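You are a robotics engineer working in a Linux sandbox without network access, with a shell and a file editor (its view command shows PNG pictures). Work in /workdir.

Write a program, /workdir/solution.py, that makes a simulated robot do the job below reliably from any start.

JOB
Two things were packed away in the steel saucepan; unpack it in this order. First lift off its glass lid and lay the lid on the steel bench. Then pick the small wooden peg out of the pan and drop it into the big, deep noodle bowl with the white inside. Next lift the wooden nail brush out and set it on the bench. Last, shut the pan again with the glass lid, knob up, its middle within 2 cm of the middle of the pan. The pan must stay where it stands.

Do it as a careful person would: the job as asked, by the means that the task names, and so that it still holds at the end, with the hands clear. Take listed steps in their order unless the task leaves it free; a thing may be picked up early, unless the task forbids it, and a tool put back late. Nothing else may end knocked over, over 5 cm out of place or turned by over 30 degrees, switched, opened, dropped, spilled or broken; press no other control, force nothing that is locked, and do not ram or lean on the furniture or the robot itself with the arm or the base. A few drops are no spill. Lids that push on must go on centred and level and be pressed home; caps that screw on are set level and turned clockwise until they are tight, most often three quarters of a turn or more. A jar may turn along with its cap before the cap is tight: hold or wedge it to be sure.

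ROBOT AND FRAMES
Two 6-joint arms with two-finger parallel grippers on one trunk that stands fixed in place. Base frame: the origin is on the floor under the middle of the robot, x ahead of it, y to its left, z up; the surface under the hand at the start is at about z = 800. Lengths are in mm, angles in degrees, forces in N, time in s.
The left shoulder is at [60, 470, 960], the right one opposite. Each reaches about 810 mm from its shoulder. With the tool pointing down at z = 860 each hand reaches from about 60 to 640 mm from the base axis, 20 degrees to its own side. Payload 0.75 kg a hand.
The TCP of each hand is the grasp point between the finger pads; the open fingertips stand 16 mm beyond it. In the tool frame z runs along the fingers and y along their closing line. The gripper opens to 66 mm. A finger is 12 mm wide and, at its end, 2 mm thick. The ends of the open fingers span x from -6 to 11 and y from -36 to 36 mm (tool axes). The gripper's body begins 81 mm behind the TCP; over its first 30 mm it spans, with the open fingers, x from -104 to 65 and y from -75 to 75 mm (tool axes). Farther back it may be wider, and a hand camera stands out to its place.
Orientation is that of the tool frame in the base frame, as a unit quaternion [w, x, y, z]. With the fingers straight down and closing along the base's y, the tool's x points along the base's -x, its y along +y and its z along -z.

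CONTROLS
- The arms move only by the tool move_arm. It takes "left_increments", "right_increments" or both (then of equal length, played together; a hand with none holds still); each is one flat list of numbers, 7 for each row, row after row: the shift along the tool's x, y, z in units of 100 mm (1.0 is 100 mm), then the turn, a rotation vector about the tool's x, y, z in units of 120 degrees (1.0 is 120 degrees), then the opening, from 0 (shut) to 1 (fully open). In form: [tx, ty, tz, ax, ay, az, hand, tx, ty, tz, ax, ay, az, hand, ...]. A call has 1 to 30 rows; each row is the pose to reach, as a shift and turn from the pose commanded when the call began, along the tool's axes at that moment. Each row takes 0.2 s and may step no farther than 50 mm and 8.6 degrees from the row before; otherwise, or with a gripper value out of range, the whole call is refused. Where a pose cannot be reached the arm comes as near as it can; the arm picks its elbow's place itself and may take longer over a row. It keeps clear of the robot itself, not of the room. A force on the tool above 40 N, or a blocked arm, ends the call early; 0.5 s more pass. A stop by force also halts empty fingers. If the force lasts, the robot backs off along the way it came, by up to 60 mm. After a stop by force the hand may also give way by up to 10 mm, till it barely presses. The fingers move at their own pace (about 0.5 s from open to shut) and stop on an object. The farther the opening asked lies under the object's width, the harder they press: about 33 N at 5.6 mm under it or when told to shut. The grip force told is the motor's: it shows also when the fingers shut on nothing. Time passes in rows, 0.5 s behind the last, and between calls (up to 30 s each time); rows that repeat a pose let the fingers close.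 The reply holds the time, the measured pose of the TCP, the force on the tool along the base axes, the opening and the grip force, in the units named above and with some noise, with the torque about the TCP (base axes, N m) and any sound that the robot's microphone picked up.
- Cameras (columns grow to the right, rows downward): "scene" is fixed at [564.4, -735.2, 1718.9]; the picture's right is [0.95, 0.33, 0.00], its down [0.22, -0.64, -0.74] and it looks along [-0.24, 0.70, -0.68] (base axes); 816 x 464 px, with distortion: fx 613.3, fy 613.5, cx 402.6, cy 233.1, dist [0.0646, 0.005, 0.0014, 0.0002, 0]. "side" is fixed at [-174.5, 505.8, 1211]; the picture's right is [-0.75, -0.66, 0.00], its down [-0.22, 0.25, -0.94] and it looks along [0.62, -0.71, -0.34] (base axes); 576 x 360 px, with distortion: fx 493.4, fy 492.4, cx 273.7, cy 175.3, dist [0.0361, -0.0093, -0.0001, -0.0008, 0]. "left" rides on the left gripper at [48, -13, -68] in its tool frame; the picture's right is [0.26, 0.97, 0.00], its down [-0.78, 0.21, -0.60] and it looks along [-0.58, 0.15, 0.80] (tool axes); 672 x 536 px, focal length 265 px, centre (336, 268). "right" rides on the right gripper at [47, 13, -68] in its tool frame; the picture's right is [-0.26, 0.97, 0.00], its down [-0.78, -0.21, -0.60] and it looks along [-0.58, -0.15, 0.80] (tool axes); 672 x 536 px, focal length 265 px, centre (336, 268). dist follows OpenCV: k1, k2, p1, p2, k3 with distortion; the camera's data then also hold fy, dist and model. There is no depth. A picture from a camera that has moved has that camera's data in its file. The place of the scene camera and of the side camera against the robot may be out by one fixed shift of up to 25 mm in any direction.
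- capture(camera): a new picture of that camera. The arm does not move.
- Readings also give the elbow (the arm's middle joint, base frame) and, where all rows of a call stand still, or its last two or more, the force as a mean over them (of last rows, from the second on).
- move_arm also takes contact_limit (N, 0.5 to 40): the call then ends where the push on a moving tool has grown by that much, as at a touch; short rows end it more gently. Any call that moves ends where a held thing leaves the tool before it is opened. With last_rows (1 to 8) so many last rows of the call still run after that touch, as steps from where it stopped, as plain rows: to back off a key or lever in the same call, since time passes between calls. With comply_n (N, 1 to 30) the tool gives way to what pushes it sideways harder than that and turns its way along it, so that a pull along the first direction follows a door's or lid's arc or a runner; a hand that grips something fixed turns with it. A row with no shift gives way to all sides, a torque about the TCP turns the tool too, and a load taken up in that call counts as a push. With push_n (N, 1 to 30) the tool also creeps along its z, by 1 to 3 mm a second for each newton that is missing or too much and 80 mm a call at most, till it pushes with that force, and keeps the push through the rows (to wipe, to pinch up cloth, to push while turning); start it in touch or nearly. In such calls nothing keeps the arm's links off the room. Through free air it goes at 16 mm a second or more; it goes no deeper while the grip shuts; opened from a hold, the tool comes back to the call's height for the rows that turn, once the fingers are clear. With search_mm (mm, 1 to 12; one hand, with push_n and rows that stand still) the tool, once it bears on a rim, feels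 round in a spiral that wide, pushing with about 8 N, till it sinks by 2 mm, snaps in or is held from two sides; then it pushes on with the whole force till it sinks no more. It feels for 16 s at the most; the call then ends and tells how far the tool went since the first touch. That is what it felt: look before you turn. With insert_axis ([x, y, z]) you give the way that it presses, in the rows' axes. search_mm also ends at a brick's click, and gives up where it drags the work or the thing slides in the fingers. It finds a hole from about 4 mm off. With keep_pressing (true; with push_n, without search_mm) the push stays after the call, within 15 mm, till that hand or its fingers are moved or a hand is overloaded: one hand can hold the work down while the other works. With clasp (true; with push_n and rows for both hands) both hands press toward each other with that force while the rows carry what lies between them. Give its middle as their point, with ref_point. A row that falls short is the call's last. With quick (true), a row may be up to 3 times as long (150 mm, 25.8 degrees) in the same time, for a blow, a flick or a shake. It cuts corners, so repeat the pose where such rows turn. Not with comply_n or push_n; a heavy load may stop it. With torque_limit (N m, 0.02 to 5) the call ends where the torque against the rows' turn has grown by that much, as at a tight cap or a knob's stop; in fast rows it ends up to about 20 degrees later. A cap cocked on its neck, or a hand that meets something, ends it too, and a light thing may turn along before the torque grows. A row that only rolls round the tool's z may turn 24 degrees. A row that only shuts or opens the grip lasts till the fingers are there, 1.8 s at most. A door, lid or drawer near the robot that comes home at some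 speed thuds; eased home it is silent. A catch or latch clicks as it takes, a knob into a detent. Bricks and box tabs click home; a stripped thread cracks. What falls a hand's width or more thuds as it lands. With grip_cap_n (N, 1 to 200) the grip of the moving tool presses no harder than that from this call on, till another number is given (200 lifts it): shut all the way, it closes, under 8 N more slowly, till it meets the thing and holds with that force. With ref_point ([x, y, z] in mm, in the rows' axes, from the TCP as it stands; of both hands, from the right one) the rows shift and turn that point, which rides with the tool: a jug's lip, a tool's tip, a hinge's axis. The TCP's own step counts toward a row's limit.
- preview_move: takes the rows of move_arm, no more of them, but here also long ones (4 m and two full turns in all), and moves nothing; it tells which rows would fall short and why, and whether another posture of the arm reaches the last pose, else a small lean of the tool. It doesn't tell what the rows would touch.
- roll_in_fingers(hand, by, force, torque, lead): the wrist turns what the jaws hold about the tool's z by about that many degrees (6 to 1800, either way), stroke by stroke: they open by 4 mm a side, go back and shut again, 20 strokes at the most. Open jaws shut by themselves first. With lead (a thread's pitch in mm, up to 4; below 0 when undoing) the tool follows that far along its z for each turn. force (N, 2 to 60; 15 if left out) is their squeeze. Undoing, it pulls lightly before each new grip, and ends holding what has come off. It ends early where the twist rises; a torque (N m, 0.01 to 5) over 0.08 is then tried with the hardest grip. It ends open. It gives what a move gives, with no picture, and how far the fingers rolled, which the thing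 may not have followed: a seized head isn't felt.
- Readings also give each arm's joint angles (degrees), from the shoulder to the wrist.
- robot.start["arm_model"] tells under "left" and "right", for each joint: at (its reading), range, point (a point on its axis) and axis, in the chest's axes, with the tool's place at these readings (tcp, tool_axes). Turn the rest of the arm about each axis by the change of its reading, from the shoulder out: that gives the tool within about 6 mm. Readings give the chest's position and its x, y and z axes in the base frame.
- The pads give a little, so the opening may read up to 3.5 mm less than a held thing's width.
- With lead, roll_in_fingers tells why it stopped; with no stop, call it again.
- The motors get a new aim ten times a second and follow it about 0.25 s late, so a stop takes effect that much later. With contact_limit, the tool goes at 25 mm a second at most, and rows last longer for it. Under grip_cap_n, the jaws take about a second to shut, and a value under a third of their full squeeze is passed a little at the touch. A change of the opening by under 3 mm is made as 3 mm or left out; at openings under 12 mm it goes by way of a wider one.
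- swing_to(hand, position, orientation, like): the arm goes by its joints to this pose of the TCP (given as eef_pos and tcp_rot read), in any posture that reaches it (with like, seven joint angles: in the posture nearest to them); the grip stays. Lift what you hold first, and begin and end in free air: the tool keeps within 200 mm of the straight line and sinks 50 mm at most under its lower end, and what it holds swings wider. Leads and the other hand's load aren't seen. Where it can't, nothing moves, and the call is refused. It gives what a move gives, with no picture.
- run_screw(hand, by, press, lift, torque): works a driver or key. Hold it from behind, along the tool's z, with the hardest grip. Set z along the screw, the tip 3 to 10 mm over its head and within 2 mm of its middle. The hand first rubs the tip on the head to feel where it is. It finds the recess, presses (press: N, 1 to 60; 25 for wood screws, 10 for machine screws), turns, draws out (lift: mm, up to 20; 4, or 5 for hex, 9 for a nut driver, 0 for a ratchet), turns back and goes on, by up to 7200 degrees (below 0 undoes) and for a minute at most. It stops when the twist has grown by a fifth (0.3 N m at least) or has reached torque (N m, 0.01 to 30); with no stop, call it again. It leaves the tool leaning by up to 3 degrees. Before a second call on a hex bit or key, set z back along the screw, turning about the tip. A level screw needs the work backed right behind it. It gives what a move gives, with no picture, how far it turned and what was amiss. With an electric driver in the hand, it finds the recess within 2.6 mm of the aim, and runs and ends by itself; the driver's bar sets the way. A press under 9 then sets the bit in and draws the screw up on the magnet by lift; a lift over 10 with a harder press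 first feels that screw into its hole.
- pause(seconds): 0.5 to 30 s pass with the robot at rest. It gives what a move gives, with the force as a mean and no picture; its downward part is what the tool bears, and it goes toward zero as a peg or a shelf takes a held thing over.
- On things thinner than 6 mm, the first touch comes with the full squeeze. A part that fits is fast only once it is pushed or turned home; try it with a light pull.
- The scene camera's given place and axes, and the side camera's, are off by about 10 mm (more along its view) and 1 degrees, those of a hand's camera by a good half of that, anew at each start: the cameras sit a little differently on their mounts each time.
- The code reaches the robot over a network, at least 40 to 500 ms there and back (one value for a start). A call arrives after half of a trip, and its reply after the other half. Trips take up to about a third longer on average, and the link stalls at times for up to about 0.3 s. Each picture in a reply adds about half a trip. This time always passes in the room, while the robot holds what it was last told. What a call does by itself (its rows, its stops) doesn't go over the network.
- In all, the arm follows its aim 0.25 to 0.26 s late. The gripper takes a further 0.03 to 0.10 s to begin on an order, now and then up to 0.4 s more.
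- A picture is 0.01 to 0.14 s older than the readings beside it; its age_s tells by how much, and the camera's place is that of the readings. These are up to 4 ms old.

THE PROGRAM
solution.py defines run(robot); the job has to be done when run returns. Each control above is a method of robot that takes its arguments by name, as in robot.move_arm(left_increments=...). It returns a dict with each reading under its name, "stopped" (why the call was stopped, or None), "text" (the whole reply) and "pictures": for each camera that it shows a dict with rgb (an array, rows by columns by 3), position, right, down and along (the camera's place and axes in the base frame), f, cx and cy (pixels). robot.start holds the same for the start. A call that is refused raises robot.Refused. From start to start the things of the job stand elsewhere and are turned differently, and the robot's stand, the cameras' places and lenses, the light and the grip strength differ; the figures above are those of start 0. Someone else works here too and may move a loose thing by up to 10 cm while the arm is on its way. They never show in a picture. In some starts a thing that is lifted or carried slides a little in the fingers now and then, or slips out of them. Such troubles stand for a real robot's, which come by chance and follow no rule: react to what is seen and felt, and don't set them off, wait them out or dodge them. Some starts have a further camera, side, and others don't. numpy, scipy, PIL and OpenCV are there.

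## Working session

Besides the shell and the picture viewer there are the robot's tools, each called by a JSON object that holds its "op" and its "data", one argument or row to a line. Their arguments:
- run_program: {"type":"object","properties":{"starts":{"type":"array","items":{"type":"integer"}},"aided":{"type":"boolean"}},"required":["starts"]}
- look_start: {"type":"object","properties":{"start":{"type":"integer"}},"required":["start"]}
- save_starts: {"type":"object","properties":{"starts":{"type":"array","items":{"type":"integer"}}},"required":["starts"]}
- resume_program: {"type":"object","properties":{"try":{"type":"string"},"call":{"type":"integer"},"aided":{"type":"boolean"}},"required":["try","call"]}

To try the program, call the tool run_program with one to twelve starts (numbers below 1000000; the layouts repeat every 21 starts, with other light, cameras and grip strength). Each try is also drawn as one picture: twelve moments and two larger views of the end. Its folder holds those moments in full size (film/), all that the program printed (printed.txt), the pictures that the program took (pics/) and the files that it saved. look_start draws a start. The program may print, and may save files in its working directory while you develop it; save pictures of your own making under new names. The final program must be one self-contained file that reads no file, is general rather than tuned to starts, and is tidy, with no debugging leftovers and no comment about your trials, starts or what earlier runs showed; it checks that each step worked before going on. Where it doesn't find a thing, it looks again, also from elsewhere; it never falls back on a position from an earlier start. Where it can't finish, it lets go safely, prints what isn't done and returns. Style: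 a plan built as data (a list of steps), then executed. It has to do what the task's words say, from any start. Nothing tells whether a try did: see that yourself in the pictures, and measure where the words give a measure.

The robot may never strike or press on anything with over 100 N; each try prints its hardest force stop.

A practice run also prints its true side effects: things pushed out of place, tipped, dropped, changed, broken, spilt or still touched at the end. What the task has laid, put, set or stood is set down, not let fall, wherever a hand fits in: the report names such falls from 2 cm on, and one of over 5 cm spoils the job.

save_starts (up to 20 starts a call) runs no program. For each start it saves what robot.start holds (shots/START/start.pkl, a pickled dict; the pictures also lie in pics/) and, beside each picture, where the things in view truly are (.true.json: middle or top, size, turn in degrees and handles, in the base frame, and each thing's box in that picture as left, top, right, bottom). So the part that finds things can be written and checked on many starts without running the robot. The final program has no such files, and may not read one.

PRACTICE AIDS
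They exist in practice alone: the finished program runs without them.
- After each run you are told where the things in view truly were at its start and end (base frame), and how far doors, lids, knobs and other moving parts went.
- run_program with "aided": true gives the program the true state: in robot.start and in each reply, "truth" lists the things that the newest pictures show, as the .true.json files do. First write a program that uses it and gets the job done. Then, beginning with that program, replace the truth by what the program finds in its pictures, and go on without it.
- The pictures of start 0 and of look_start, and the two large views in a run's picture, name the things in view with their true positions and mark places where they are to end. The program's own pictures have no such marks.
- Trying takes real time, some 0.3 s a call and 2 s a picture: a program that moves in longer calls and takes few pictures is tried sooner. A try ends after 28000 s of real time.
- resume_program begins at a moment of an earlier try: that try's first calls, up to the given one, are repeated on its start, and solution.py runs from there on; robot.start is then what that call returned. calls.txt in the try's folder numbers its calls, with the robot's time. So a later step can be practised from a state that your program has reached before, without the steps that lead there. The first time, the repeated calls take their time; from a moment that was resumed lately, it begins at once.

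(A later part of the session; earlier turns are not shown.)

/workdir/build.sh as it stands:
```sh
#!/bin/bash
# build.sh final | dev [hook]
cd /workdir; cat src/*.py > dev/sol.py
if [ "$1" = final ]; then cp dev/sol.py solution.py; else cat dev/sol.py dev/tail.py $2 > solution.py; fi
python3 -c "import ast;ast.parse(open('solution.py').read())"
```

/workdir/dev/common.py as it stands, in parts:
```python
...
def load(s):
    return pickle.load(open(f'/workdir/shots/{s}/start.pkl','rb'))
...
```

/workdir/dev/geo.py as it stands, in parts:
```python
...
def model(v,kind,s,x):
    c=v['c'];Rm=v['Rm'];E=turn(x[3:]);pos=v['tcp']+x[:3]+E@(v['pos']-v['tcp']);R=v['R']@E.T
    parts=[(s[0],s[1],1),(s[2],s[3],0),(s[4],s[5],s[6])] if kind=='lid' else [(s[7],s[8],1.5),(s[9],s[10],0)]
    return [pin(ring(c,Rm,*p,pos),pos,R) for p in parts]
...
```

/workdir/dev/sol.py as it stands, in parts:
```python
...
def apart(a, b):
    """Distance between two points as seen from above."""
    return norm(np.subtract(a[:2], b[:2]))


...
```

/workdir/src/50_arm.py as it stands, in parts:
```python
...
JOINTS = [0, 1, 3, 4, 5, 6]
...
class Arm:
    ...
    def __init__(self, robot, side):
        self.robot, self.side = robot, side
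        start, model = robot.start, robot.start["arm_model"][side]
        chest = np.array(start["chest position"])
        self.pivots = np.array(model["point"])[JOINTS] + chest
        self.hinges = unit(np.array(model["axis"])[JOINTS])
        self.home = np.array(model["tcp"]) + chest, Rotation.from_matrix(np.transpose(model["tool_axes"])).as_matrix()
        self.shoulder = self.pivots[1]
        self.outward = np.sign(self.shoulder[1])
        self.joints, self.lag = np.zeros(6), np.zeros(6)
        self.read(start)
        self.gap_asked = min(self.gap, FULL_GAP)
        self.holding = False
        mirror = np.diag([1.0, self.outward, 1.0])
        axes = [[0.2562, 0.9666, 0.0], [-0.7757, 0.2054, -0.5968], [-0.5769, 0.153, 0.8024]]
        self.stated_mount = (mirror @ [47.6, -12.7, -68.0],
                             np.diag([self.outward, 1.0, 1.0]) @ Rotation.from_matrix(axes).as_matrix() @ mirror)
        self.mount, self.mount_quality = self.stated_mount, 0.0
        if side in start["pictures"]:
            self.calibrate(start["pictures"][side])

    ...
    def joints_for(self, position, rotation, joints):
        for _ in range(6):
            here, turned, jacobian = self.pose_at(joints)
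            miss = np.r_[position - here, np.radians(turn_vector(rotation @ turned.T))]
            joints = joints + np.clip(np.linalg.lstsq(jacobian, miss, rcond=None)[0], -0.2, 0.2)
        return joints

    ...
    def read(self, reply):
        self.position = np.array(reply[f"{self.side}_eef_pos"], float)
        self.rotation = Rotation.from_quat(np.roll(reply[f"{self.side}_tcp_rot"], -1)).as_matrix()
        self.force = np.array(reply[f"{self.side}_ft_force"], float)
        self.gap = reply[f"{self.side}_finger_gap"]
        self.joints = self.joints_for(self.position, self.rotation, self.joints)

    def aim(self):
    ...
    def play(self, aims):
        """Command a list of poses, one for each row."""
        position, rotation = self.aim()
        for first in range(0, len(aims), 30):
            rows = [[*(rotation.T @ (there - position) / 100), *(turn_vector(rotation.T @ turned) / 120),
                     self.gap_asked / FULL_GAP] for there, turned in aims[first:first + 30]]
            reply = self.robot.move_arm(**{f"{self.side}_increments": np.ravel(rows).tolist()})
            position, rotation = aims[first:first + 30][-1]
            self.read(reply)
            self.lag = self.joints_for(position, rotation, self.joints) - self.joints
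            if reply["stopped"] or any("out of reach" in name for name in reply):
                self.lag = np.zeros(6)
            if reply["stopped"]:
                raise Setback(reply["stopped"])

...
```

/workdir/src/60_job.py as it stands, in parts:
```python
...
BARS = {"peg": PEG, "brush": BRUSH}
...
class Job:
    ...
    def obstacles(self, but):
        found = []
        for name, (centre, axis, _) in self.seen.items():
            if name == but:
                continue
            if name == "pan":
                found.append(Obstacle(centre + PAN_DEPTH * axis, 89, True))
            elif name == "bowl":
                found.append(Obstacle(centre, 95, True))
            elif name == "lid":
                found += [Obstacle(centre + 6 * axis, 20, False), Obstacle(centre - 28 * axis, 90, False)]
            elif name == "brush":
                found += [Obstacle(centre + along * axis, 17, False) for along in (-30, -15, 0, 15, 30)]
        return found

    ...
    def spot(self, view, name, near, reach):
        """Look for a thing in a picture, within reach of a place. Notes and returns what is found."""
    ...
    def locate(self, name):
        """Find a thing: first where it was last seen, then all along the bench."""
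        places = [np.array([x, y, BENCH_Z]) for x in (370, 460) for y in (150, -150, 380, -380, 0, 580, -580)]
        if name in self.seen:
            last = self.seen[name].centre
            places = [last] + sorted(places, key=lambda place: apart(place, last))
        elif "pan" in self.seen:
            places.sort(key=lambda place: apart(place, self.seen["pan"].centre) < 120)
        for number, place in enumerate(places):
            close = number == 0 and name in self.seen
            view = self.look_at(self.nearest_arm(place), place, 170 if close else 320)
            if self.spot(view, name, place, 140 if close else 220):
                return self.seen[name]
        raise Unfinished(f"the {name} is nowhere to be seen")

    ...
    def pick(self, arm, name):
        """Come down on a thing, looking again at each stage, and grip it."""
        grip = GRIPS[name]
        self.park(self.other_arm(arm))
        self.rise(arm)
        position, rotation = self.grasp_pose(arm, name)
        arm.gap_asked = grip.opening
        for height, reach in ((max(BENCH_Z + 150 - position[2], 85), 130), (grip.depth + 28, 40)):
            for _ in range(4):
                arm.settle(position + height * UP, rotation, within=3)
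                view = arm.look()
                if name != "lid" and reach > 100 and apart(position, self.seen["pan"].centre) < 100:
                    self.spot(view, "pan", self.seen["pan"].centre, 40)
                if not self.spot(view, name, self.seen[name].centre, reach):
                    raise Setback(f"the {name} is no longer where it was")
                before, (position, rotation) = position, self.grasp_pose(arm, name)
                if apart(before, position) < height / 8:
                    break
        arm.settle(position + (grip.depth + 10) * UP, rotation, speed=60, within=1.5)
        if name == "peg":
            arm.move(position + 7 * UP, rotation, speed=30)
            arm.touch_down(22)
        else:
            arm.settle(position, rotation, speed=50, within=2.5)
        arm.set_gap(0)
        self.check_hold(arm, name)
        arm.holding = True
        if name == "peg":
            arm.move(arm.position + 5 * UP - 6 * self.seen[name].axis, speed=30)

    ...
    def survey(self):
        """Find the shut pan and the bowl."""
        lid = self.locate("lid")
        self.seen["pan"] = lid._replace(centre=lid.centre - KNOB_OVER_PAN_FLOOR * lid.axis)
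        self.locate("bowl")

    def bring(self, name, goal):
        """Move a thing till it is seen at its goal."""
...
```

{"op": "run_program", "data": {
  "starts": [0],
  "aided": true
}}

```text
start 0: the program ran to its end; ended at 87 s after 58 calls; force stops 0; side effects: none; picture: runs/006_start0/film.png
truly, at the start (base frame, mm): saucepan lid middle [323.0, 150.0, 920.0], turned 0.0 degrees; steel bench top [420.0, -50.0, 800.0], turned -90.0 degrees; bag peg middle [300.0, 154.0, 813.0], turned -90.0 degrees; noodle bowl middle [359.0, -77.0, 842.0], turned 8.0 degrees; nail brush middle [351.0, 150.0, 828.0], turned -90.0 degrees; saucepan middle [409.0, 150.0, 858.0], turned 0.0 degrees; bag peg's sprung half middle [305.0, 146.0, 813.0], turned to -0.0 degrees (shut 0.0, open 15.0); teapot lid middle [570.0, -58.0, 903.0], turned 80.0 degrees; handleless tea cup middle [535.0, 65.0, 839.0], turned -90.0 degrees; teapot middle [570.0, -60.0, 847.0], turned 80.0 degrees; mug middle [550.0, 275.0, 847.0], turned -70.0 degrees; tumbler middle [550.0, 150.0, 846.0], turned -90.0 degrees
truly, at the end (base frame, mm): saucepan lid middle [399.0, 450.0, 829.0], turned 46.0 degrees; steel bench top [420.0, -50.0, 800.0], turned -90.0 degrees; bag peg middle [300.0, 154.0, 813.0], turned -90.0 degrees; noodle bowl middle [359.0, -77.0, 842.0], turned 8.0 degrees; nail brush middle [351.0, 150.0, 828.0], turned -90.0 degrees; saucepan middle [409.0, 150.0, 858.0], turned 0.0 degrees; sponge middle [570.0, 715.0, 816.0]; dish brush middle [640.0, 630.0, 820.0], turned 0.0 degrees; teaspoon middle [590.0, 530.0, 807.0], turned -10.0 degrees; soap dispenser pump middle [814.0, 723.0, 958.0], slid to -0.0 (shut 0.0, open 13.0); soap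 dispenser middle [820.0, 715.0, 868.0], turned -50.0 degrees; slice of bread middle [379.0, -580.0, 813.0]; bread plate middle [380.0, -580.0, 808.0], turned -90.0 degrees; mug middle [610.0, 390.0, 847.0], turned -120.0 degrees; kettle lid middle [811.0, 495.0, 1015.0], turned to -0.0 degrees (shut 0.0, open 82.0); kettle middle [810.0, 467.0, 914.0], turned -90.0 degrees
truly, parts that move: bag peg's sprung half turns from 0 (shut) to 15 (open) degrees: -0 at the start, -0 to -0 on the way, -0 at the end; microwave door turns from 0 (shut) to 100 (open) degrees: 0 at the start, 0 to 0 on the way, 0 at the end; toaster browning dial turns from 0 (shut) to 250 (open) degrees: 100 at the start, 100 to 100 on the way, 100 at the end; toaster cancel button slides from 0 (shut) to 2 (open) mm: -0 at the start, -0 to -0 on the way, -0 at the end; rice cooker heat dial turns from 210 (shut) to 0 (open) degrees: 210 at the start, 210 to 210 on the way, 210 at the end; kettle lid turns from 0 (shut) to 82 (open) degrees: -0 at the start, -0 to -0 on the way, -0 at the end; kettle switch turns from 0 (shut) to 14 (open) degrees: 0 at the start, 0 to 0 on the way, 0 at the end; soap dispenser pump slides from 0 (shut) to 13 (open) mm: -0 at the start, -0 to -0 on the way, -0 at the end
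Trying again: the peg is no longer where it was
Trying again: the peg is no longer where it was
Stopped: row 1 steps farther than a row can; nothing moved
Not done: drop the peg into the bowl; set the nail brush on the bench; shut the pan with the lid; take the hands clear
CRASH Traceback (most recent call last):
```

```bash
cd /workdir && cut -c1-220 runs/006_start0/trace.txt
```

```text
      mv r 4s [ 250. -470. 1090.] miss [-1.2 -3.  -0.1] yaw 0 lean 1 F [11.9  1.   7.7] gap 66.0
      mv l 6s [ 347.  174. 1118.] miss [-0.2  1.3 -1.3] yaw -0 lean 6 F [-13.7  11.7 -10.8] gap 66.0
  6s v0 spot lid eye [ 297.  163. 1186.] [326.4 155.  943.1] [-0.09 -0.02  1.  ] q0.90 err [ 5.4  5.  -0.9]
      mv l 9s [ 250.  470. 1090.] miss [ 1.9 -5.4  0.3] yaw 0 lean 1 F [11.4 -1.8  7. ] gap 66.0
      mv r 12s [ 347. -174. 1118.] miss [ 4.6  0.5 -6.7] yaw -0 lean 5 F [-13.3 -14.  -13.5] gap 66.0
  12s v1 spot bowl eye [ 300. -166. 1170.] [366.5 -86.3 885.8] [-0.01  0.04  1.  ] q1.00 err [ 7.5 -9.3  0.8]
Done: find the pan and the bowl
      mv r 15s [ 250. -470. 1090.] miss [ 0.1 -1.  -2.1] yaw 0 lean 1 F [12.1  1.5  7.7] gap 66.0
      mv l 18s [ 326.  155. 1113.] miss [-0.9  3.3  0.7] yaw 0 lean 0 F [-12.   15.5 -13.3] gap 66.0
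  18s v2 spot lid eye [ 280.  140. 1184.] [326.9 153.  943.9] [-0.08 -0.01  1.  ] q0.88 err [ 5.9  3.  -0.1]
  v2 place_of pan
      mv l 21s [ 388.  437. 1130.] miss [ 2.5 -1.5 -4.2] yaw -0 lean 1 F [-11.4   0.6  -9. ] gap 66.0
  v3 bench_spot [398.28 457.49 800.  ]
      mv l 24s [ 329.  151. 1029.] miss [0.6 0.7 1.8] yaw -45 lean 1 F [-11.7  14.6  -6.9] gap 66.0
  24s v4 spot lid eye [ 285.  170. 1101.] [325.2 150.3 943.6] [-0.08 -0.01  1.  ] q0.96 err [ 4.2  0.3 -0.4]
      mv l 26s [327. 149. 988.] miss [0.7 1.  1.8] yaw -45 lean 1 F [ 2.4 -1.9  6.5] gap 66.0
  26s v5 spot lid eye [ 283.  168. 1060.] [323.9 149.8 943.5] [-0.08 -0.01  1.  ] q0.97 err [ 2.9 -0.2 -0.5]
      mv l 28s [326. 148. 969.] miss [-1.2 -0.9 -1.6] yaw -45 lean 0 F [ 2.7 -2.1  6.1] gap 66.0
      mv l 29s [326. 148. 969.] miss [-1.4  1.1 -1.6] yaw -45 lean 1 F [-1.3  2.9 -3.7] gap 66.0
      mv l 30s [326. 148. 969.] miss [ 0.2 -1.1 -0.9] yaw -45 lean 0 F [-1.9  3.  -3.8] gap 66.0
      mv l 32s [326. 148. 943.] miss [ 0.4 -1.9 -1.2] yaw -45 lean 0 F [ 1.3 -3.4  6.7] gap 66.0
  gap 0 -> 36.9 [326.8 146.3 941.7] yaw -45 lean 0 F [-4.3  3.1  3.6]
      mv l 34s [327. 146. 978.] miss [ -2.    2.7 -11.4] yaw -45 lean 2 F [ -0.7  -1.  -13.4] gap 36.9
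      mv l 35s [327. 146. 978.] miss [-1.6  1.3 -0.4] yaw -45 lean 0 F [  0.4   0.3 -12. ] gap 36.9
      mv l 39s [401. 457. 978.] miss [ 1.1 -5.9  0.3] yaw -0 lean 2 F [-15.4  -1.3  -7.9] gap 36.9
      mv l 40s [401. 457. 978.] miss [-0.1 -5.2  0.3] yaw 0 lean 2 F [-13.4  -0.6  -7.3] gap 36.9
      mv l 42s [401. 457. 867.] miss [ 3.4 -7.6  3.4] yaw 1 lean 2 F [ 3.2 -0.1  5. ] gap 36.9
      nd [-0.  -0.  -2.5] [403.5 449.9 867.2] F [2.9 0.4 5.4] gap 36.9
      nd [-0.  -0.  -2.5] [404.  450.  864.7] F [2.4 0.1 4.8] gap 36.9
      nd [-0.  -0.  -2.5] [403.4 449.8 862.3] F [2.  0.  2.8] gap 36.9
      nd [-0.  -0.  -2.5] [404.  449.8 859.8] F [3.5 0.  4. ] gap 36.9
      nd [-0.  -0.  -2.5] [403.6 449.9 857.6] F [2.3 1.2 4.1] gap 36.9
      nd [-0.  -0.  -2.5] [403.9 450.1 855.7] F [3.5 0.1 6.2] gap 36.9
      nd [-0.  -0.  -2.5] [404.  449.9 854.3] F [2.5 1.  6.3] gap 36.9
      nd [-0.  -0.  -2.5] [404. 450. 851.] F [5.6 0.7 8.8] gap 36.9
      nd [-0.  -0.  -2.5] [404.2 450.  850.9] F [ 0.5 -0.4 14.1] gap 36.9
      nd [-0.  -0.  -2.5] [404.5 450.  850.8] F [-2.6  1.9 17.7] gap 36.9
      nd [0.  0.  4.8] [404.5 450.  850.8] F [-1.1  1.6  8.7] gap 36.9
  touch True [404.5 450.  850.8]
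  gap 66.0 -> 65.7 [404.2 448.8 850.3] yaw 1 lean 2 F [-0.4  0.2  5.3]
      mv l 56s [404. 449. 990.] miss [-2.6 -2.3 -3.2] yaw 2 lean 3 F [  0.8  -1.  -10.6] gap 65.7
      mv l 57s [ 402.  449. 1021.] miss [ 2.  -1.2  0.1] yaw 1 lean 1 F [-0.4  1.1 -9. ] gap 65.7
  57s v6 spot lid eye [ 360.  432. 1092.] [400.8 455.6 853.9] [-0.01 -0.03  1.  ] q0.96 err [1.8 5.6 0.9]
  v6 place_of bench
Done: lay the lid on the bench
      mv l 60s [ 250.  470. 1090.] miss [-1.2 -0.8  3.8] yaw -0 lean 1 F [11.6 -0.4  7.7] gap 65.7
      mv r 63s [ 347. -174. 1118.] miss [1.5 2.  0.8] yaw 0 lean 6 F [-13.6 -15.1 -13.6] gap 66.0
  63s v7 spot peg eye [ 297. -166. 1177.] NONE true [300. 150. 816.]
      mv r 67s [ 250. -470. 1090.] miss [-7.1  0.9 -1.9] yaw 0 lean 1 F [12.   1.8  7.1] gap 66.0
      mv l 68s [ 370.  380. 1120.] miss [-3.9 -0.4  0. ] yaw 0 lean 0 F [-12.7   5.1 -12.2] gap 65.7
  68s v8 spot peg eye [ 321.  362. 1191.] [343.7 507.1 808. ] [0.62 0.79 0.  ] q0.44 err [ 43.7 357.1  -8. ]
  v8 place_of bench
      mv l 73s [342. 517. 950.] miss [3.8 0.9 0.5] yaw 52 lean 28 F [0.5 0.1 8.4] gap 31.9
      mv l 74s [342. 517. 950.] miss [-0.   0.2 -1.2] yaw 52 lean 28 F [12.5  8.1  0.8] gap 31.9
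  74s v9 spot peg eye [ 298.  490. 1017.] NONE true [300. 150. 816.]
Trying again: the peg is no longer where it was
      mv l 75s [342. 517. 990.] miss [-1.1 -1.3 -1.4] yaw 52 lean 28 F [  1.5   2.  -10.8] gap 31.9
      mv l 79s [344. 507. 990.] miss [-0.   1.5  0.9] yaw -0 lean 0 F [-12.8  -1.3  -6.5] gap 65.7
  79s v10 spot peg eye [ 299.  491. 1062.] NONE true [300. 150. 816.]
      mv l 81s [ 370.  580. 1120.] miss [ 1.7 -2.8 -1.8] yaw -0 lean 0 F [-13.1  -5.3 -12.6] gap 65.7
  81s v11 spot peg eye [ 327.  560. 1189.] [535.3 725.1 808. ] [0.09 1.   0.  ] q0.80 err [235.3 575.1  -8. ]
  v11 place_of bench
      mv l 86s [535. 731. 950.] miss [-0.   0.8 -1.2] yaw 85 lean 8 F [-20.4 -10.5  -3.2] gap 31.9
  86s v12 spot peg eye [ 545.  677. 1014.] NONE true [300. 150. 816.]
Trying again: the peg is no longer where it was
Stopped: row 1 steps farther than a row can; nothing moved
Not done: drop the peg into the bowl; set the nail brush on the bench; shut the pan with the lid; take the hands clear
CRASH Traceback (most recent call last):
  File "solution.py", line 883, in bring
    put(self.nearest_arm(self.seen[name].centre), name)
    ~~~^^^^^^^^^^^^^^^^^^^^^^^^^^^^^^^^^^^^^^^^^^^^^^^^
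  File "solution.py", line 825, in put_in_bowl
    self.pick(arm, name)
    ~~~~~~~~~^^^^^^^^^^^
  File "solution.py", line 762, in pick
    raise Setback(f"the {name} is no longer where it was")
<run_path>.Setback: the peg is no longer where it was

During handling of the above exception, another exception occurred:

Traceback (most recent call last):
  File "solution.py", line 911, in run
    step.action(job, *step.arguments)
    ~~~~~~~~~~~^^^^^^^^^^^^^^^^^^^^^^
  File "solution.py", line 886, in bring
    self.recover(name)
    ~~~~~~~~~~~~^^^^^^
  File "solution.py", line 866, in recover
    self.rise(arm)
    ~~~~~~~~~^^^^^
  File "solution.py", line 617, in rise
    arm.settle(above - inward, speed=speed, within=8)
    ~~~~~~~~~~^^^^^^^^^^^^^^^^^^^^^^^^^^^^^^^^^^^^^^^
  File "solution.py", line 462, in settle
    self.move(position, rotation, speed)
    ~~~~~~~~~^^^^^^^^^^^^^^^^^^^^^^^^^^^
  File "solution.py", line 953, in g
    r=f(*a,**k)
  File "solution.py", line 454, in move
    self.play(aims + aims[-1:])
    ~~~~~~~~~^^^^^^^^^^^^^^^^^^
  File "solution.py", line 426, in play
    reply = self.robot.move_arm(**{f"{self.side}_increments": np.ravel(rows).tolist()})
  File "solution.py", line 932, in f
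    r=getattr(s.r,n)(**k);s.log.append((n,k,{a:b for a,b in r.items() if a!='pictures'}));s.note(r)
Refused: row 1 steps farther than a row can; nothing moved

During handling of the above exception, another exception occurred:

Traceback (most recent call last):
  File "solution.py", line 973, in run
    try: _run(spy)
         ~~~~^^^^^
  File "solution.py", line 915, in run
    job.withdraw()
    ~~~~~~~~~~~~^^
  File "solution.py", line 953, in g
    r=f(*a,**k)
  File "solution.py", line 892, in withdraw
    self.park(arm)
    ~~~~~~~~~^^^^^
  File "solution.py", line 622, in park
    self.rise(arm)
    ~~~~~~~~~^^^^^
  File "solution.py", line 617, in rise
    arm.settle(above - inward, speed=speed, within=8)
    ~~~~~~~~~~^^^^^^^^^^^^^^^^^^^^^^^^^^^^^^^^^^^^^^^
  File "solution.py", line 462, in settle
    self.move(position, rotation, speed)
    ~~~~~~~~~^^^^^^^^^^^^^^^^^^^^^^^^^^^
  File "solution.py", line 953, in g
    r=f(*a,**k)
  File "solution.py", line 454, in move
    self.play(aims + aims[-1:])
    ~~~~~~~~~^^^^^^^^^^^^^^^^^^
  File "solution.py", line 426, in play
    reply = self.robot.move_arm(**{f"{self.side}_increments": np.ravel(rows).tolist()})
  File "solution.py", line 932, in f
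    r=getattr(s.r,n)(**k);s.log.append((n,k,{a:b for a,b in r.items() if a!='pictures'}));s.note(r)
Refused: row 1 steps farther than a row can; nothing moved
```

View /workdir/runs/006_start0/film.png

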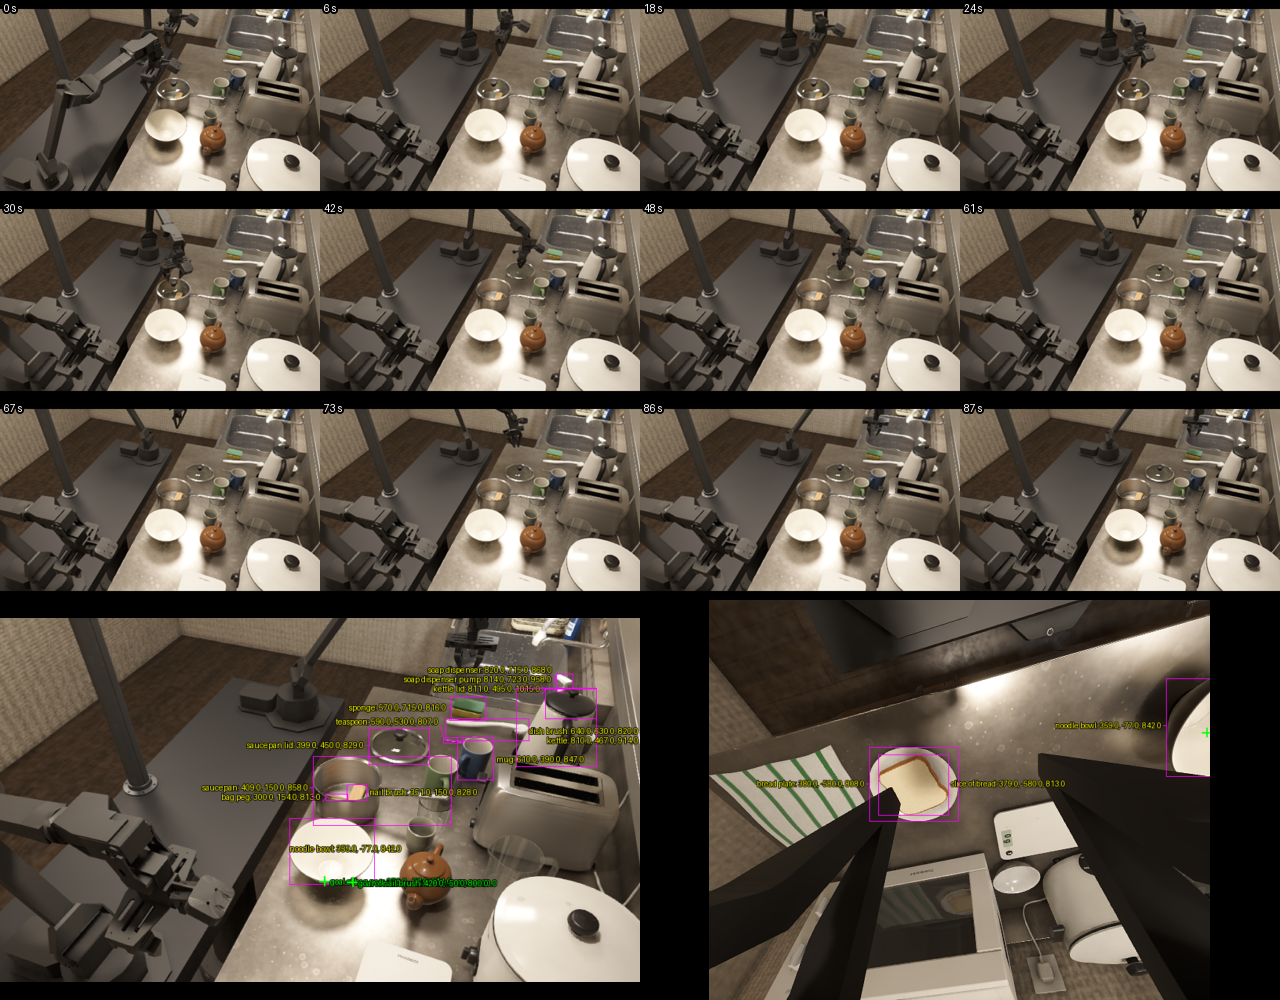

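```bash
cd /workdir && python3 - <<'E'
import re
p='src/50_arm.py';s=open(p).read()
s=s.replace("""        self.joints, self.lag = np.zeros(6), np.zeros(6)
""","""        self.zero, self.lag = np.array(model["at"])[JOINTS], np.zeros(6)
""")
s=s.replace("""        self.joints = self.joints_for(self.position, self.rotation, self.joints)
""","""        rough = np.radians(np.array(reply[f"{self.side}_joint angles"])[JOINTS] - self.zero)
        self.joints = self.joints_for(self.position, self.rotation, rough)
""")
s=s.replace("""            self.lag = self.joints_for(position, rotation, self.joints) - self.joints
""","""            self.lag = self.joints_for(position, rotation, self.joints) - self.joints
""")
open(p,'w').write(s)
p='src/60_job.py';s=open(p).read()
s=s.replace("""        elif "pan" in self.seen:
""","""        elif name == "bowl":
""")
s=s.replace("""        self.locate("bowl")

""","""        for name in BARS:
            self.seen[name] = self.seen["pan"]
        self.locate("bowl")

""")
open(p,'w').write(s)
E
python3 - <<'E'
import sys;sys.path.insert(0,'/workdir/dev')
from common import *
s=load(0);print([k for k in s]);print(s['arm_model']['left'])
d=pickle.load(open('/workdir/runs/006_start0/dev.pkl','rb'));print(d['log'][0][2]['text']);print(list(d['log'][0][2]))
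E
```

```text
['stopped', 'text', 'time', 'left_eef_pos', 'left_tcp_rot', 'left_ft_force', 'left_wrist_torque', 'left_finger_gap', 'left_grip_force', 'left_joint angles', 'left_elbow', 'right_eef_pos', 'right_tcp_rot', 'right_ft_force', 'right_wrist_torque', 'right_finger_gap', 'right_grip_force', 'right_joint angles', 'right_elbow', 'chest position', 'chest axes', 'pictures', 'arm_model']
{'at': [48.9, -3.19, 0.0, 81.26, 0.08, 102.52, 48.86], 'range': [[-175.0, 175.0], [-104.0, 70.0], [0.0, 0.0], [2.0, 178.0], [-175.0, 175.0], [-105.0, 126.0], [-175.0, 175.0]], 'point': [[60.0, 470.0, -48.0], [60.0, 470.0, 0.0], [60.0, 470.0, 0.0], [88.1, 437.8, 302.9], [216.7, 290.3, 344.2], [281.1, 216.6, 364.9], [280.3, 217.3, 260.1]], 'axis': [[0.0, 0.0, -1.0], [0.7535, 0.6574, 0.0], [0.0, 0.0, 0.0], [0.7535, 0.6574, 0.0], [-0.6432, 0.7372, -0.2068], [0.7537, 0.6572, -0.0013], [0.0077, -0.0069, 0.9999]], 'slides': [False, False, False, False, False, False, False], 'tcp': [279.6, 218.0, 165.1], 'tool_axes': [[-1.0, 0.0001, 0.0069], [0.0002, 1.0, 0.0069], [-0.0069, 0.0069, -1.0]]}
time: 4.2
left_eef_pos: [279.8, 217.9, 1124.8]
left_tcp_rot: [-0.003, 0.0, 1.0, 0.003]
left_ft_force: [1.8, -2.3, 3.1]
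left_wrist_torque: [0.17, 0.23, -0.02]
left_finger_gap: 66.0
left_grip_force: 0.1
left_joint angles: [48.9, -3.2, 0.0, 81.3, 0.1, 102.4, 48.9]
left_elbow: [88.1, 438.0, 1263.1]
right_eef_pos: [248.8, -472.8, 1089.9]
right_tcp_rot: [-0.002, 0.0, 1.0, 0.009]
right_ft_force: [11.9, 1.0, 7.7]
right_wrist_torque: [-0.14, -0.27, -0.05]
right_finger_gap: 66.0
right_grip_force: 0.0
right_joint angles: [-1.9, -31.7, 0.0, 113.5, 1.0, 98.5, -1.8]
right_elbow: [-47.0, -467.0, 1246.0]
right joints allow a turn about the tool's z of: [170.0, -170.0]
chest position: [0.1, 0.2, 959.9]
chest axes: [[1.0, 0.0, 0.0], [0.0, 1.0, 0.0], [0.0, 0.0, 1.0]]
['stopped', 'text', 'time', 'left_eef_pos', 'left_tcp_rot', 'left_ft_force', 'left_wrist_torque', 'left_finger_gap', 'left_grip_force', 'left_joint angles', 'left_elbow', 'right_eef_pos', 'right_tcp_rot', 'right_ft_force', 'right_wrist_torque', 'right_finger_gap', 'right_grip_force', 'right_joint angles', 'right_elbow', "right joints allow a turn about the tool's z of", 'chest position', 'chest axes', 'truth']
```

```bash
cd /workdir && python3 - <<'E'
p='src/60_job.py';s=open(p).read()
s=s.replace("""        for name in BARS:
            self.seen[name] = self.seen["pan"]
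""","")
s=s.replace("""        if name in self.seen:
            last = self.seen[name].centre
            places = [last] + sorted(places, key=lambda place: apart(place, last))
""","""        expected = self.seen.get(name, self.seen["pan"] if name in BARS else None)
        if expected:
            places = [expected.centre] + sorted(places, key=lambda place: apart(place, expected.centre))
""")
s=s.replace("close = number == 0 and name in self.seen","close = number == 0 and expected")
s=s.replace("""                    self.spot(view, "pan", self.seen["pan"].centre, 40)
""","""                    self.spot(view, "pan", self.seen["pan"].centre, 40)
                    if name == "peg":
                        self.spot(view, "brush", self.seen["pan"].centre, 60)
""")
open(p,'w').write(s)
E
./build.sh dev
```

```text
(no output)
```

{"op": "run_program", "data": {
  "starts": [0],
  "aided": true
}}

```text
start 0: the program ran to its end; ended at 233 s after 157 calls; force stops 0; side effects: none; picture: runs/007_start0/film.png
truly, at the start (base frame, mm): saucepan lid middle [323.0, 150.0, 920.0], turned 0.0 degrees; steel bench top [420.0, -50.0, 800.0], turned -90.0 degrees; bag peg middle [300.0, 154.0, 813.0], turned -90.0 degrees; noodle bowl middle [359.0, -77.0, 842.0], turned 8.0 degrees; nail brush middle [351.0, 150.0, 828.0], turned -90.0 degrees; saucepan middle [409.0, 150.0, 858.0], turned 0.0 degrees; bag peg's sprung half middle [305.0, 146.0, 813.0], turned to -0.0 degrees (shut 0.0, open 15.0); teapot lid middle [570.0, -58.0, 903.0], turned 80.0 degrees; handleless tea cup middle [535.0, 65.0, 839.0], turned -90.0 degrees; teapot middle [570.0, -60.0, 847.0], turned 80.0 degrees; mug middle [550.0, 275.0, 847.0], turned -70.0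 degrees; tumbler middle [550.0, 150.0, 846.0], turned -90.0 degrees
truly, at the end (base frame, mm): saucepan lid middle [323.0, 147.0, 920.0], turned 46.0 degrees; steel bench top [420.0, -50.0, 800.0], turned -90.0 degrees; bag peg middle [365.0, -77.0, 819.0], turned -133.0 degrees; noodle bowl middle [359.0, -77.0, 842.0], turned 8.0 degrees; nail brush middle [350.0, 633.0, 817.0], turned 48.0 degrees; saucepan middle [409.0, 143.0, 858.0], turned -1.0 degrees; slice of bread middle [379.0, -580.0, 813.0]; bread plate middle [380.0, -580.0, 808.0], turned -90.0 degrees; mug middle [550.0, 275.0, 847.0], turned -70.0 degrees; microwave door middle [628.0, -654.0, 941.0], turned to 0.0 degrees (shut 0.0, open 100.0); kitchen scale middle [575.0, -330.0, 809.0], turned 0.0 degrees
truly, parts that move: bag peg's sprung half turns from 0 (shut) to 15 (open) degrees: -0 at the start, -0 to -0 on the way, -0 at the end; microwave door turns from 0 (shut) to 100 (open) degrees: 0 at the start, 0 to 0 on the way, 0 at the end; toaster browning dial turns from 0 (shut) to 250 (open) degrees: 100 at the start, 100 to 100 on the way, 100 at the end; toaster cancel button slides from 0 (shut) to 2 (open) mm: -0 at the start, -0 to -0 on the way, -0 at the end; rice cooker heat dial turns from 210 (shut) to 0 (open) degrees: 210 at the start, 210 to 210 on the way, 210 at the end; kettle lid turns from 0 (shut) to 82 (open) degrees: -0 at the start, -0 to -0 on the way, -0 at the end; kettle switch turns from 0 (shut) to 14 (open) degrees: 0 at the start, 0 to 0 on the way, 0 at the end
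```

```bash
cd /workdir; cut -c1-200 runs/007_start0/trace.txt | tail -n +46
```

```text
      mv l 69s [308. 156. 950.] miss [ 3.5 -0.   0.5] yaw 176 lean 1 F [ 2.2 -3.5 -5.9] gap 31.9
      mv l 70s [308. 156. 950.] miss [2.4 1.2 1.1] yaw 176 lean 1 F [  8.  -11.5  -2.5] gap 31.9
  70s v8 spot pan eye [ 354.  170. 1023.] [328.8 149.9 809.6] [-0.07 -0.01  1.  ] q0.93 err [-0.6 -0.1  0.6]
  70s v8 spot brush eye [ 354.  170. 1023.] [350.8 149.1 841.6] [0.03 1.   0.  ] q0.78 err [-0.2 -0.9 -1.4]
  70s v8 spot peg eye [ 354.  170. 1023.] [298.  152.2 816. ] [ 1.   -0.07 -0.  ] q0.73 err [-2.   2.2 -0. ]
      mv l 72s [300. 152. 862.] miss [7.4 1.5 7.4] yaw 176 lean 1 F [ 2.9 -1.3  6.2] gap 31.9
      mv l 73s [300. 152. 862.] miss [ 2.5  1.5 -0.4] yaw 176 lean 1 F [ 2.4 -2.2  5.9] gap 31.9
  73s v9 spot peg eye [347. 167. 933.] [293.7 149.6 815.4] [ 1.   -0.09 -0.  ] q0.68 err [-6.3 -0.4 -0.6]
      mv l 82s [302. 149. 843.] miss [1.4 2.9 0.2] yaw -6 lean 4 F [-10.3  11.9   1.7] gap 31.9
      mv l 83s [302. 149. 843.] miss [ 1.4 -0.5  0. ] yaw -5 lean 4 F [-6.9  8.   3.2] gap 31.9
      mv l 84s [302. 149. 830.] miss [-0.2 -0.5 -0.9] yaw -5 lean 4 F [ 0.6 -0.6  5. ] gap 31.9
      nd [-0.  -0.  -2.5] [302.2 148.9 826.9] F [ 1.8 -3.4  6. ] gap 31.9
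      nd [-0.  -0.  -2.5] [302.3 148.9 824. ] F [ 3.  -2.8 10.6] gap 31.9
      nd [-0.  -0.  -2.5] [302.3 148.8 823.9] F [ 2.  -1.7 12.8] gap 31.9
      nd [-0.  -0.  -2.5] [302.4 148.6 823.9] F [ 1.3 -0.5 19.6] gap 32.5
      nd [0.  0.  4.9] [302.3 148.7 823.9] F [ 2.8 -2.6 11. ] gap 32.2
  touch True [302.3 148.7 823.9]
  gap 0 -> 14.3 [302.4 149.5 824.1] yaw -5 lean 4 F [ 2.3 -2.8  8.5]
      mv l 91s [296. 150. 829.] miss [-0.6  1.9 -5.7] yaw -5 lean 5 F [ 12.7 -13.7  -3.6] gap 14.3
      mv l 94s [296. 152. 956.] miss [-1.9  1.5 -1.9] yaw -5 lean 5 F [-0.5  0.1 -9.7] gap 14.3
      mv l 98s [356. -68. 956.] miss [ 1.9 -1.6  7.8] yaw -61 lean 29 F [-11.9  23.1  -3. ] gap 14.3
      mv l 99s [356. -68. 956.] miss [-0.7  0.4 -1.8] yaw -61 lean 28 F [ 4.1 -6.5  6.8] gap 14.3
  99s v10 spot bowl eye [305. -13. 996.] [360.4 -78.6 885. ] [-0.05 -0.01  1.  ] q0.95 err [ 1.4 -1.6  0. ]
      mv l 101s [355. -69. 875.] miss [-0.7 -0.4  2.1] yaw -61 lean 28 F [ 4.  -4.   6.1] gap 14.3
  gap 32.0 -> 32.2 [354.4 -69.2 876.7] yaw -61 lean 28 F [ 3.5 -3.8  5.4]
      mv l 104s [354. -69. 930.] miss [ -2.2   0.2 -15.9] yaw -62 lean 27 F [-2.3  1.5 -9.3] gap 32.2
      mv l 106s [354. -69. 990.] miss [-1.1  0.4  2.4] yaw -62 lean 27 F [-1.3  2.1 -9.2] gap 32.2
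      mv l 110s [ 250.  470. 1090.] miss [-4.  2. -1.] yaw 0 lean 2 F [ 0.2 -1.4 -9.2] gap 32.2
      mv r 114s [ 355.  -86. 1030.] miss [-0.4  1.9  1.1] yaw -0 lean 3 F [-13.2 -20.5 -11. ] gap 66.0
  114s v11 spot peg eye [ 305.  -75. 1091.] [370.7 -89.5 823. ] [ 0.73 -0.68 -0.  ] q0.75 err [ 9.2 -9.9  1. ]
  v11 place_of bowl
Done: drop the peg into the bowl
      mv r 117s [ 250. -470. 1090.] miss [ 0.4 -0.9 -3.2] yaw 0 lean 1 F [7.1 0.5 0.6] gap 66.0
      mv l 120s [ 351.  149. 1012.] miss [-0.6  6.4 -6.9] yaw 0 lean 1 F [-13.1  14.5  -7. ] gap 66.0
  120s v12 spot brush eye [ 307.  137. 1076.] [354.6 147.7 843.2] [0.1  0.99 0.  ] q0.91 err [4.6 3.7 0.2]
  v12 place_of pan
      mv l 123s [ 379.  430. 1130.] miss [ 1.  -2.8 -9.2] yaw -0 lean 1 F [-2.1 -0.5 -7.9] gap 66.0
  v13 bench_spot [348.79 629.87 800.  ]
      mv l 129s [350. 146. 950.] miss [3.2 0.9 5.7] yaw -96 lean 18 F [-9.2 13.3 -2.6] gap 53.9
      mv l 130s [350. 146. 950.] miss [-1.8 -1.1  0. ] yaw -97 lean 16 F [ 1.5 -3.1  6. ] gap 53.9
  130s v14 spot pan eye [ 317.  193. 1013.] [331.9 145.  810.4] [-0.08 -0.01  1.  ] q0.98 err [ 2.5 -0.4  1.4]
  130s v14 spot brush eye [ 317.  193. 1013.] [350.1 144.4 844.2] [-0.16 -0.99 -0.  ] q0.73 err [0.1 0.4 1.2]
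      mv l 131s [347. 142. 890.] miss [ 0.7 -0.7  1.1] yaw -99 lean 8 F [-10.2  12.    0.6] gap 53.9
  131s v15 spot brush eye [328. 189. 959.] [310.3 146.2 843.8] [-0.16  0.99  0.  ] q0.32 err [10.3 -5.8  3.8]
      mv l 133s [311. 144. 890.] miss [ 0.6  3.  -7.5] yaw -80 lean 1 F [ 11.  -12.6  -3.9] gap 53.9
      mv l 134s [311. 144. 890.] miss [-1.1 -1.  -2.1] yaw -81 lean 0 F [ -0.2   2.1 -10. ] gap 53.9
  134s v16 spot brush eye [285. 183. 959.] [303.  151.8 840.7] [-0.05  1.    0.  ] q0.65 err [ 3.  -0.2  0.7]
      mv l 136s [305. 148. 886.] miss [ 0.  -1.4  7.1] yaw -87 lean 7 F [-11.   12.8  -1. ] gap 53.9
      mv l 137s [305. 148. 886.] miss [-0.3 -0.6  1.1] yaw -87 lean 8 F [-8.5 10.4  1.3] gap 53.9
  137s v17 spot brush eye [293. 185. 963.] [300.9 150.9 840.2] [0.05 1.   0.  ] q0.88 err [ 0.9 -1.1  0.2]
      mv l 138s [303. 148. 868.] miss [ 0.8  0.3 -2. ] yaw -93 lean 8 F [ 2.2 -4.8  6.1] gap 53.9
      mv l 139s [303. 148. 868.] miss [ 0.   1.7 -2.1] yaw -93 lean 8 F [ 6.5 -7.4 -3.5] gap 53.9
      mv l 140s [303. 148. 868.] miss [-0.2  1.7 -2. ] yaw -93 lean 8 F [ 0.4 -0.1 -5.7] gap 53.9
      mv l 141s [303. 148. 868.] miss [-1.  -0.1 -1.8] yaw -93 lean 8 F [ 1.8 -0.8 -7.1] gap 53.9
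      mv l 143s [303. 148. 836.] miss [-0.9 -2.9  2.2] yaw -93 lean 8 F [ 2.  -3.1  6.2] gap 53.9
      mv l 144s [303. 148. 836.] miss [-1.5  0.2 -0.9] yaw -93 lean 8 F [ 2.9 -5.1  4.4] gap 53.9
  gap 0 -> 35.6 [301.1 149.  835. ] yaw -93 lean 8 F [-5.6  4.6  3.8]
      mv l 148s [301. 149. 956.] miss [ 0.5  2.4 -7.8] yaw -93 lean 9 F [ -1.2   0.2 -10.1] gap 35.6
      mv l 148s [301. 149. 956.] miss [1.7 0.8 0.2] yaw -93 lean 8 F [ 0.4  1.4 -9.7] gap 35.6
      mv l 155s [351. 632. 956.] miss [-0.2 -4.2 -5.4] yaw 45 lean 2 F [-9.  -5.9 -0.7] gap 35.6
      mv l 156s [351. 632. 956.] miss [-1.2  1.9 -3.1] yaw 45 lean 0 F [-1.1  0.5 -9.5] gap 35.6
      mv l 158s [351. 632. 842.] miss [ 2.6 -0.4  1.9] yaw 45 lean 0 F [3.  1.5 6.8] gap 35.6
      nd [-0.  -0.  -2.5] [353.  631.5 840.8] F [1.4 1.7 5.8] gap 35.6
      nd [-0.  -0.  -2.5] [352.9 631.2 837.9] F [2.3 1.4 6.1] gap 35.6
      nd [-0.  -0.  -2.5] [353.2 631.2 835.8] F [2.  1.5 6.9] gap 35.6
      nd [-0.  -0.  -2.5] [353.2 631.2 833.3] F [1.2 1.5 6.8] gap 35.6
      nd [-0.  -0.  -2.5] [353.6 631.7 831. ] F [ 1.1 -0.6  6.4] gap 35.6
      nd [-0.  -0.  -2.5] [354.  631.7 829.7] F [-1.  -0.8  9. ] gap 35.6
      nd [-0.  -0.  -2.5] [354.7 632.3 829.6] F [ 3.   1.4 12.5] gap 35.6
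      nd [0.  0.  3.6] [354.7 632.3 829.5] F [0.8 0.4 6.6] gap 35.3
  touch True [354.7 632.3 829.5]
  gap 54.0 -> 54.2 [353.9 631.9 828.9] yaw 45 lean 1 F [2.6 2.  4.7]
      mv l 170s [354. 632. 990.] miss [ 0.1 -2.3 -4.3] yaw 45 lean 0 F [ -0.2  -0.3 -10.4] gap 54.2
      mv l 172s [ 353.  631. 1005.] miss [-0.2  2.3 -1.3] yaw 0 lean 0 F [ 0.9  0.6 -9.7] gap 66.0
  172s v18 spot brush eye [ 308.  615. 1075.] [347.6 637.8 832. ] [-0.72 -0.69 -0.  ] q0.90 err [-2.4  4.8  0. ]
  v18 place_of bench
Done: set the nail brush on the bench
      mv l 175s [ 414.  443. 1024.] miss [-2.3 -0.6  3.3] yaw -0 lean 1 F [-13.8   2.1  -7. ] gap 66.0
  175s v19 spot lid eye [ 367.  425. 1098.] [413.7 443.4 853.7] [-0.01 -0.03  1.  ] q0.95 err [0.7 5.4 0.7]
  v19 place_of bench
      mv l 179s [332. 145. 990.] miss [ 0.3  1.2 -6.8] yaw 0 lean 1 F [-11.1  14.5  -6.1] gap 66.0
  179s v20 spot pan eye [ 288.  127. 1054.] [334.7 147.2 809.2] [-0.08 -0.02  1.  ] q0.92 err [5.3 1.8 0.2]
      mv l 182s [416. 443. 950.] miss [ 3.4 -0.7  3. ] yaw -0 lean 1 F [-15.    0.6  -1. ] gap 66.0
      mv l 183s [416. 443. 950.] miss [ 0.4  1.9 -2.2] yaw -0 lean 0 F [10.4  0.6  3.3] gap 66.0
  183s v21 spot lid eye [ 372.  428. 1019.] [413.1 441.  853.1] [-0.01 -0.03  1.  ] q0.92 err [0.1 3.  0.1]
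      mv l 185s [416. 441. 897.] miss [0.7 0.7 3.8] yaw -0 lean 0 F [2.6 1.9 6.2] gap 66.0
      mv l 186s [416. 441. 897.] miss [ 0.6 -0.6 -0.4] yaw 0 lean 0 F [2.4 0.8 8. ] gap 66.0
  186s v22 spot lid eye [372. 423. 968.] [413.  439.2 853. ] [-0.01 -0.03  1.  ] q0.90 err [ 0.   1.2 -0. ]
      mv l 188s [416. 439. 879.] miss [-1.3 -0.3  0.1] yaw -0 lean 0 F [3.1 1.3 8. ] gap 66.0
      mv l 189s [416. 439. 853.] miss [ 0.4 -0.  -1.3] yaw -0 lean 0 F [3.5 0.1 7.6] gap 66.0
  gap 0 -> 36.9 [415.7 439.1 851.5] yaw -0 lean 0 F [-0.2  1.7  8.2]
      mv l 193s [416. 439. 978.] miss [-1.8  0.3 -9.2] yaw -0 lean 1 F [  0.3   1.2 -13.7] gap 36.9
      mv l 194s [416. 439. 978.] miss [-0.9 -0.3  0.3] yaw -0 lean 0 F [  1.4   0.9 -11.6] gap 36.9
      mv l 198s [328. 145. 978.] miss [-0.4  1.6  2.6] yaw 0 lean 2 F [-11.1  14.   -9.8] gap 36.9
  198s v23 spot pan eye [ 281.  128. 1050.] [334.3 147.1 807.7] [-0.08 -0.    1.  ] q0.79 err [ 4.9  1.7 -1.3]
held lid [ 3.61 -0.8  -2.26] [ 0.02 -0.07  1.  ] 0.6021597966012613 miss [  3.98  -2.27 -39.94]
      mv l 199s [332. 145. 971.] miss [4.9 0.2 0.4] yaw -1 lean 1 F [-9.9 11.8 -5.6] gap 36.9
      mv l 200s [332. 145. 971.] miss [-1.3 -0.  -5.2] yaw 0 lean 1 F [  9.8 -12.8  -2. ] gap 36.9
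      mv l 201s [332. 145. 971.] miss [-0.6  0.5 -3.4] yaw -0 lean 1 F [ -1.2   0.4 -12.2] gap 36.9
      mv l 202s [332. 145. 971.] miss [ 0.2 -0.7 -2.8] yaw -0 lean 0 F [ -0.1  -1.  -11.1] gap 36.9
  202s v24 spot pan eye [ 287.  127. 1039.] [335.4 146.5 806.7] [ 0.01 -0.03  1.  ] q0.78 err [ 6.   1.1 -2.3]
held lid [ 3.34 -0.32 -2.32] [0.03 0.03 1.  ] 0.5412886165190994 miss [  8.88   1.52 -28.13]
      mv l 204s [341. 145. 970.] miss [-0.6  0.7  4.5] yaw -0 lean 1 F [-11.7  12.2  -8.3] gap 36.9
      mv l 205s [341. 145. 970.] miss [ 0.4 -0.   0.5] yaw 0 lean 0 F [-9.5 10.8 -3.3] gap 36.9
  205s v25 spot pan eye [ 296.  128. 1041.] [335.  148.  808.2] [-0.03  0.01  1.  ] q0.65 err [ 5.6  2.7 -0.8]
held lid [ 3.36 -0.89 -1.01] [0.   0.09 1.  ] 0.5248022359807832 miss [ -4.85   8.4  -27.89]
      mv l 207s [336. 154. 972.] miss [ 1.8 -1.8 -8.8] yaw 0 lean 1 F [ 13.6 -17.   -3.4] gap 36.9
      mv l 208s [336. 154. 972.] miss [-0.4  2.  -5.8] yaw 0 lean 1 F [ 14.5 -16.1  -1.5] gap 36.9
      mv l 208s [336. 154. 972.] miss [-0.6  1.  -1.1] yaw -0 lean 0 F [  0.4  -1.2 -10.7] gap 36.9
      mv l 209s [336. 154. 972.] miss [ 0.8 -0.6  0.9] yaw 0 lean 0 F [ 1.2 -1.7 -9.8] gap 36.9
  209s v26 spot pan eye [ 292.  136. 1044.] [333.5 147.1 809.1] [-0.11 -0.03  0.99] q0.73 err [4.1 1.7 0.1]
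held lid [ 2.71  0.24 -1.49] [0.   0.1  0.99] 0.6029410766911047 miss [-10.22  -4.43 -30.98]
      mv l 211s [327. 149. 972.] miss [0.6 1.6 1.2] yaw 0 lean 0 F [ 15.  -15.7  -1. ] gap 36.9
      mv l 212s [327. 149. 972.] miss [-0.5  0.1  1.2] yaw -0 lean 0 F [-3.7  3.8 -5.6] gap 36.9
      mv l 213s [327. 149. 956.] miss [ 0.2 -0.2  5.4] yaw -0 lean 1 F [ 0.5 -3.8  4.9] gap 36.9
      nd [-0.  -0.  -2.5] [327.1 148.4 959.1] F [ 1.1 -1.9  5. ] gap 36.9
      nd [-0.  -0.  -2.5] [327.1 148.3 956.9] F [ 2.3 -1.3  3.8] gap 36.9
      nd [-0.  -0.  -2.5] [327.  148.7 954.7] F [ 2.4 -1.4  4.7] gap 36.9
      nd [-0.  -0.  -2.5] [326.4 148.9 952.5] F [ 1.5 -3.1  4.6] gap 36.9
      nd [-0.  -0.  -2.5] [326.9 148.4 949.6] F [ 0.6 -1.7  4. ] gap 36.9
      nd [-0.  -0.  -2.5] [327.1 148.1 948.1] F [ 1.8 -2.5  6.2] gap 36.9
      nd [-0.  -0.  -2.5] [326.7 148.  946.1] F [ 1.7 -2.3  7.6] gap 36.9
      nd [-0.  -0.  -2.5] [326.5 147.  944.7] F [ 0.9 -2.   7.5] gap 36.9
      nd [-0.  -0.  -2.5] [325.6 146.4 943.2] F [ 1.  -2.6  7.4] gap 36.9
      nd [-0.  -0.  -2.5] [325.5 146.2 942.6] F [-0.4 -2.5 15.3] gap 36.9
      nd [0.  0.  2.9] [325.5 146.2 942.6] F [-0.8 -3.1 10.2] gap 36.9
  touch True [325.5 146.2 942.6]
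  gap 66.0 -> 66.0 [326.  146.8 941. ] yaw 0 lean 1 F [-0.5 -1.5  5.4]
      mv l 227s [326. 147. 990.] miss [ 0.5  0.8 -5.6] yaw -0 lean 0 F [-0.7  1.3 -9. ] gap 66.0
      mv l 229s [ 323.  146. 1113.] miss [-3.1  5.1  8. ] yaw 1 lean 1 F [-12.4  16.1 -14. ] gap 66.0
  229s v27 spot lid eye [ 274.  134. 1191.] [326.7 149.2 944.5] [-0.09 -0.01  1.  ] q0.92 err [ 5.7  2.2 -0.5]
  v27 place_of pan
Done: shut the pan with the lid
      mv l 232s [ 250.  470. 1090.] miss [-4.1  2.5  2.6] yaw -0 lean 3 F [11.5 -1.3  6.6] gap 66.0
Done: take the hands clear
```

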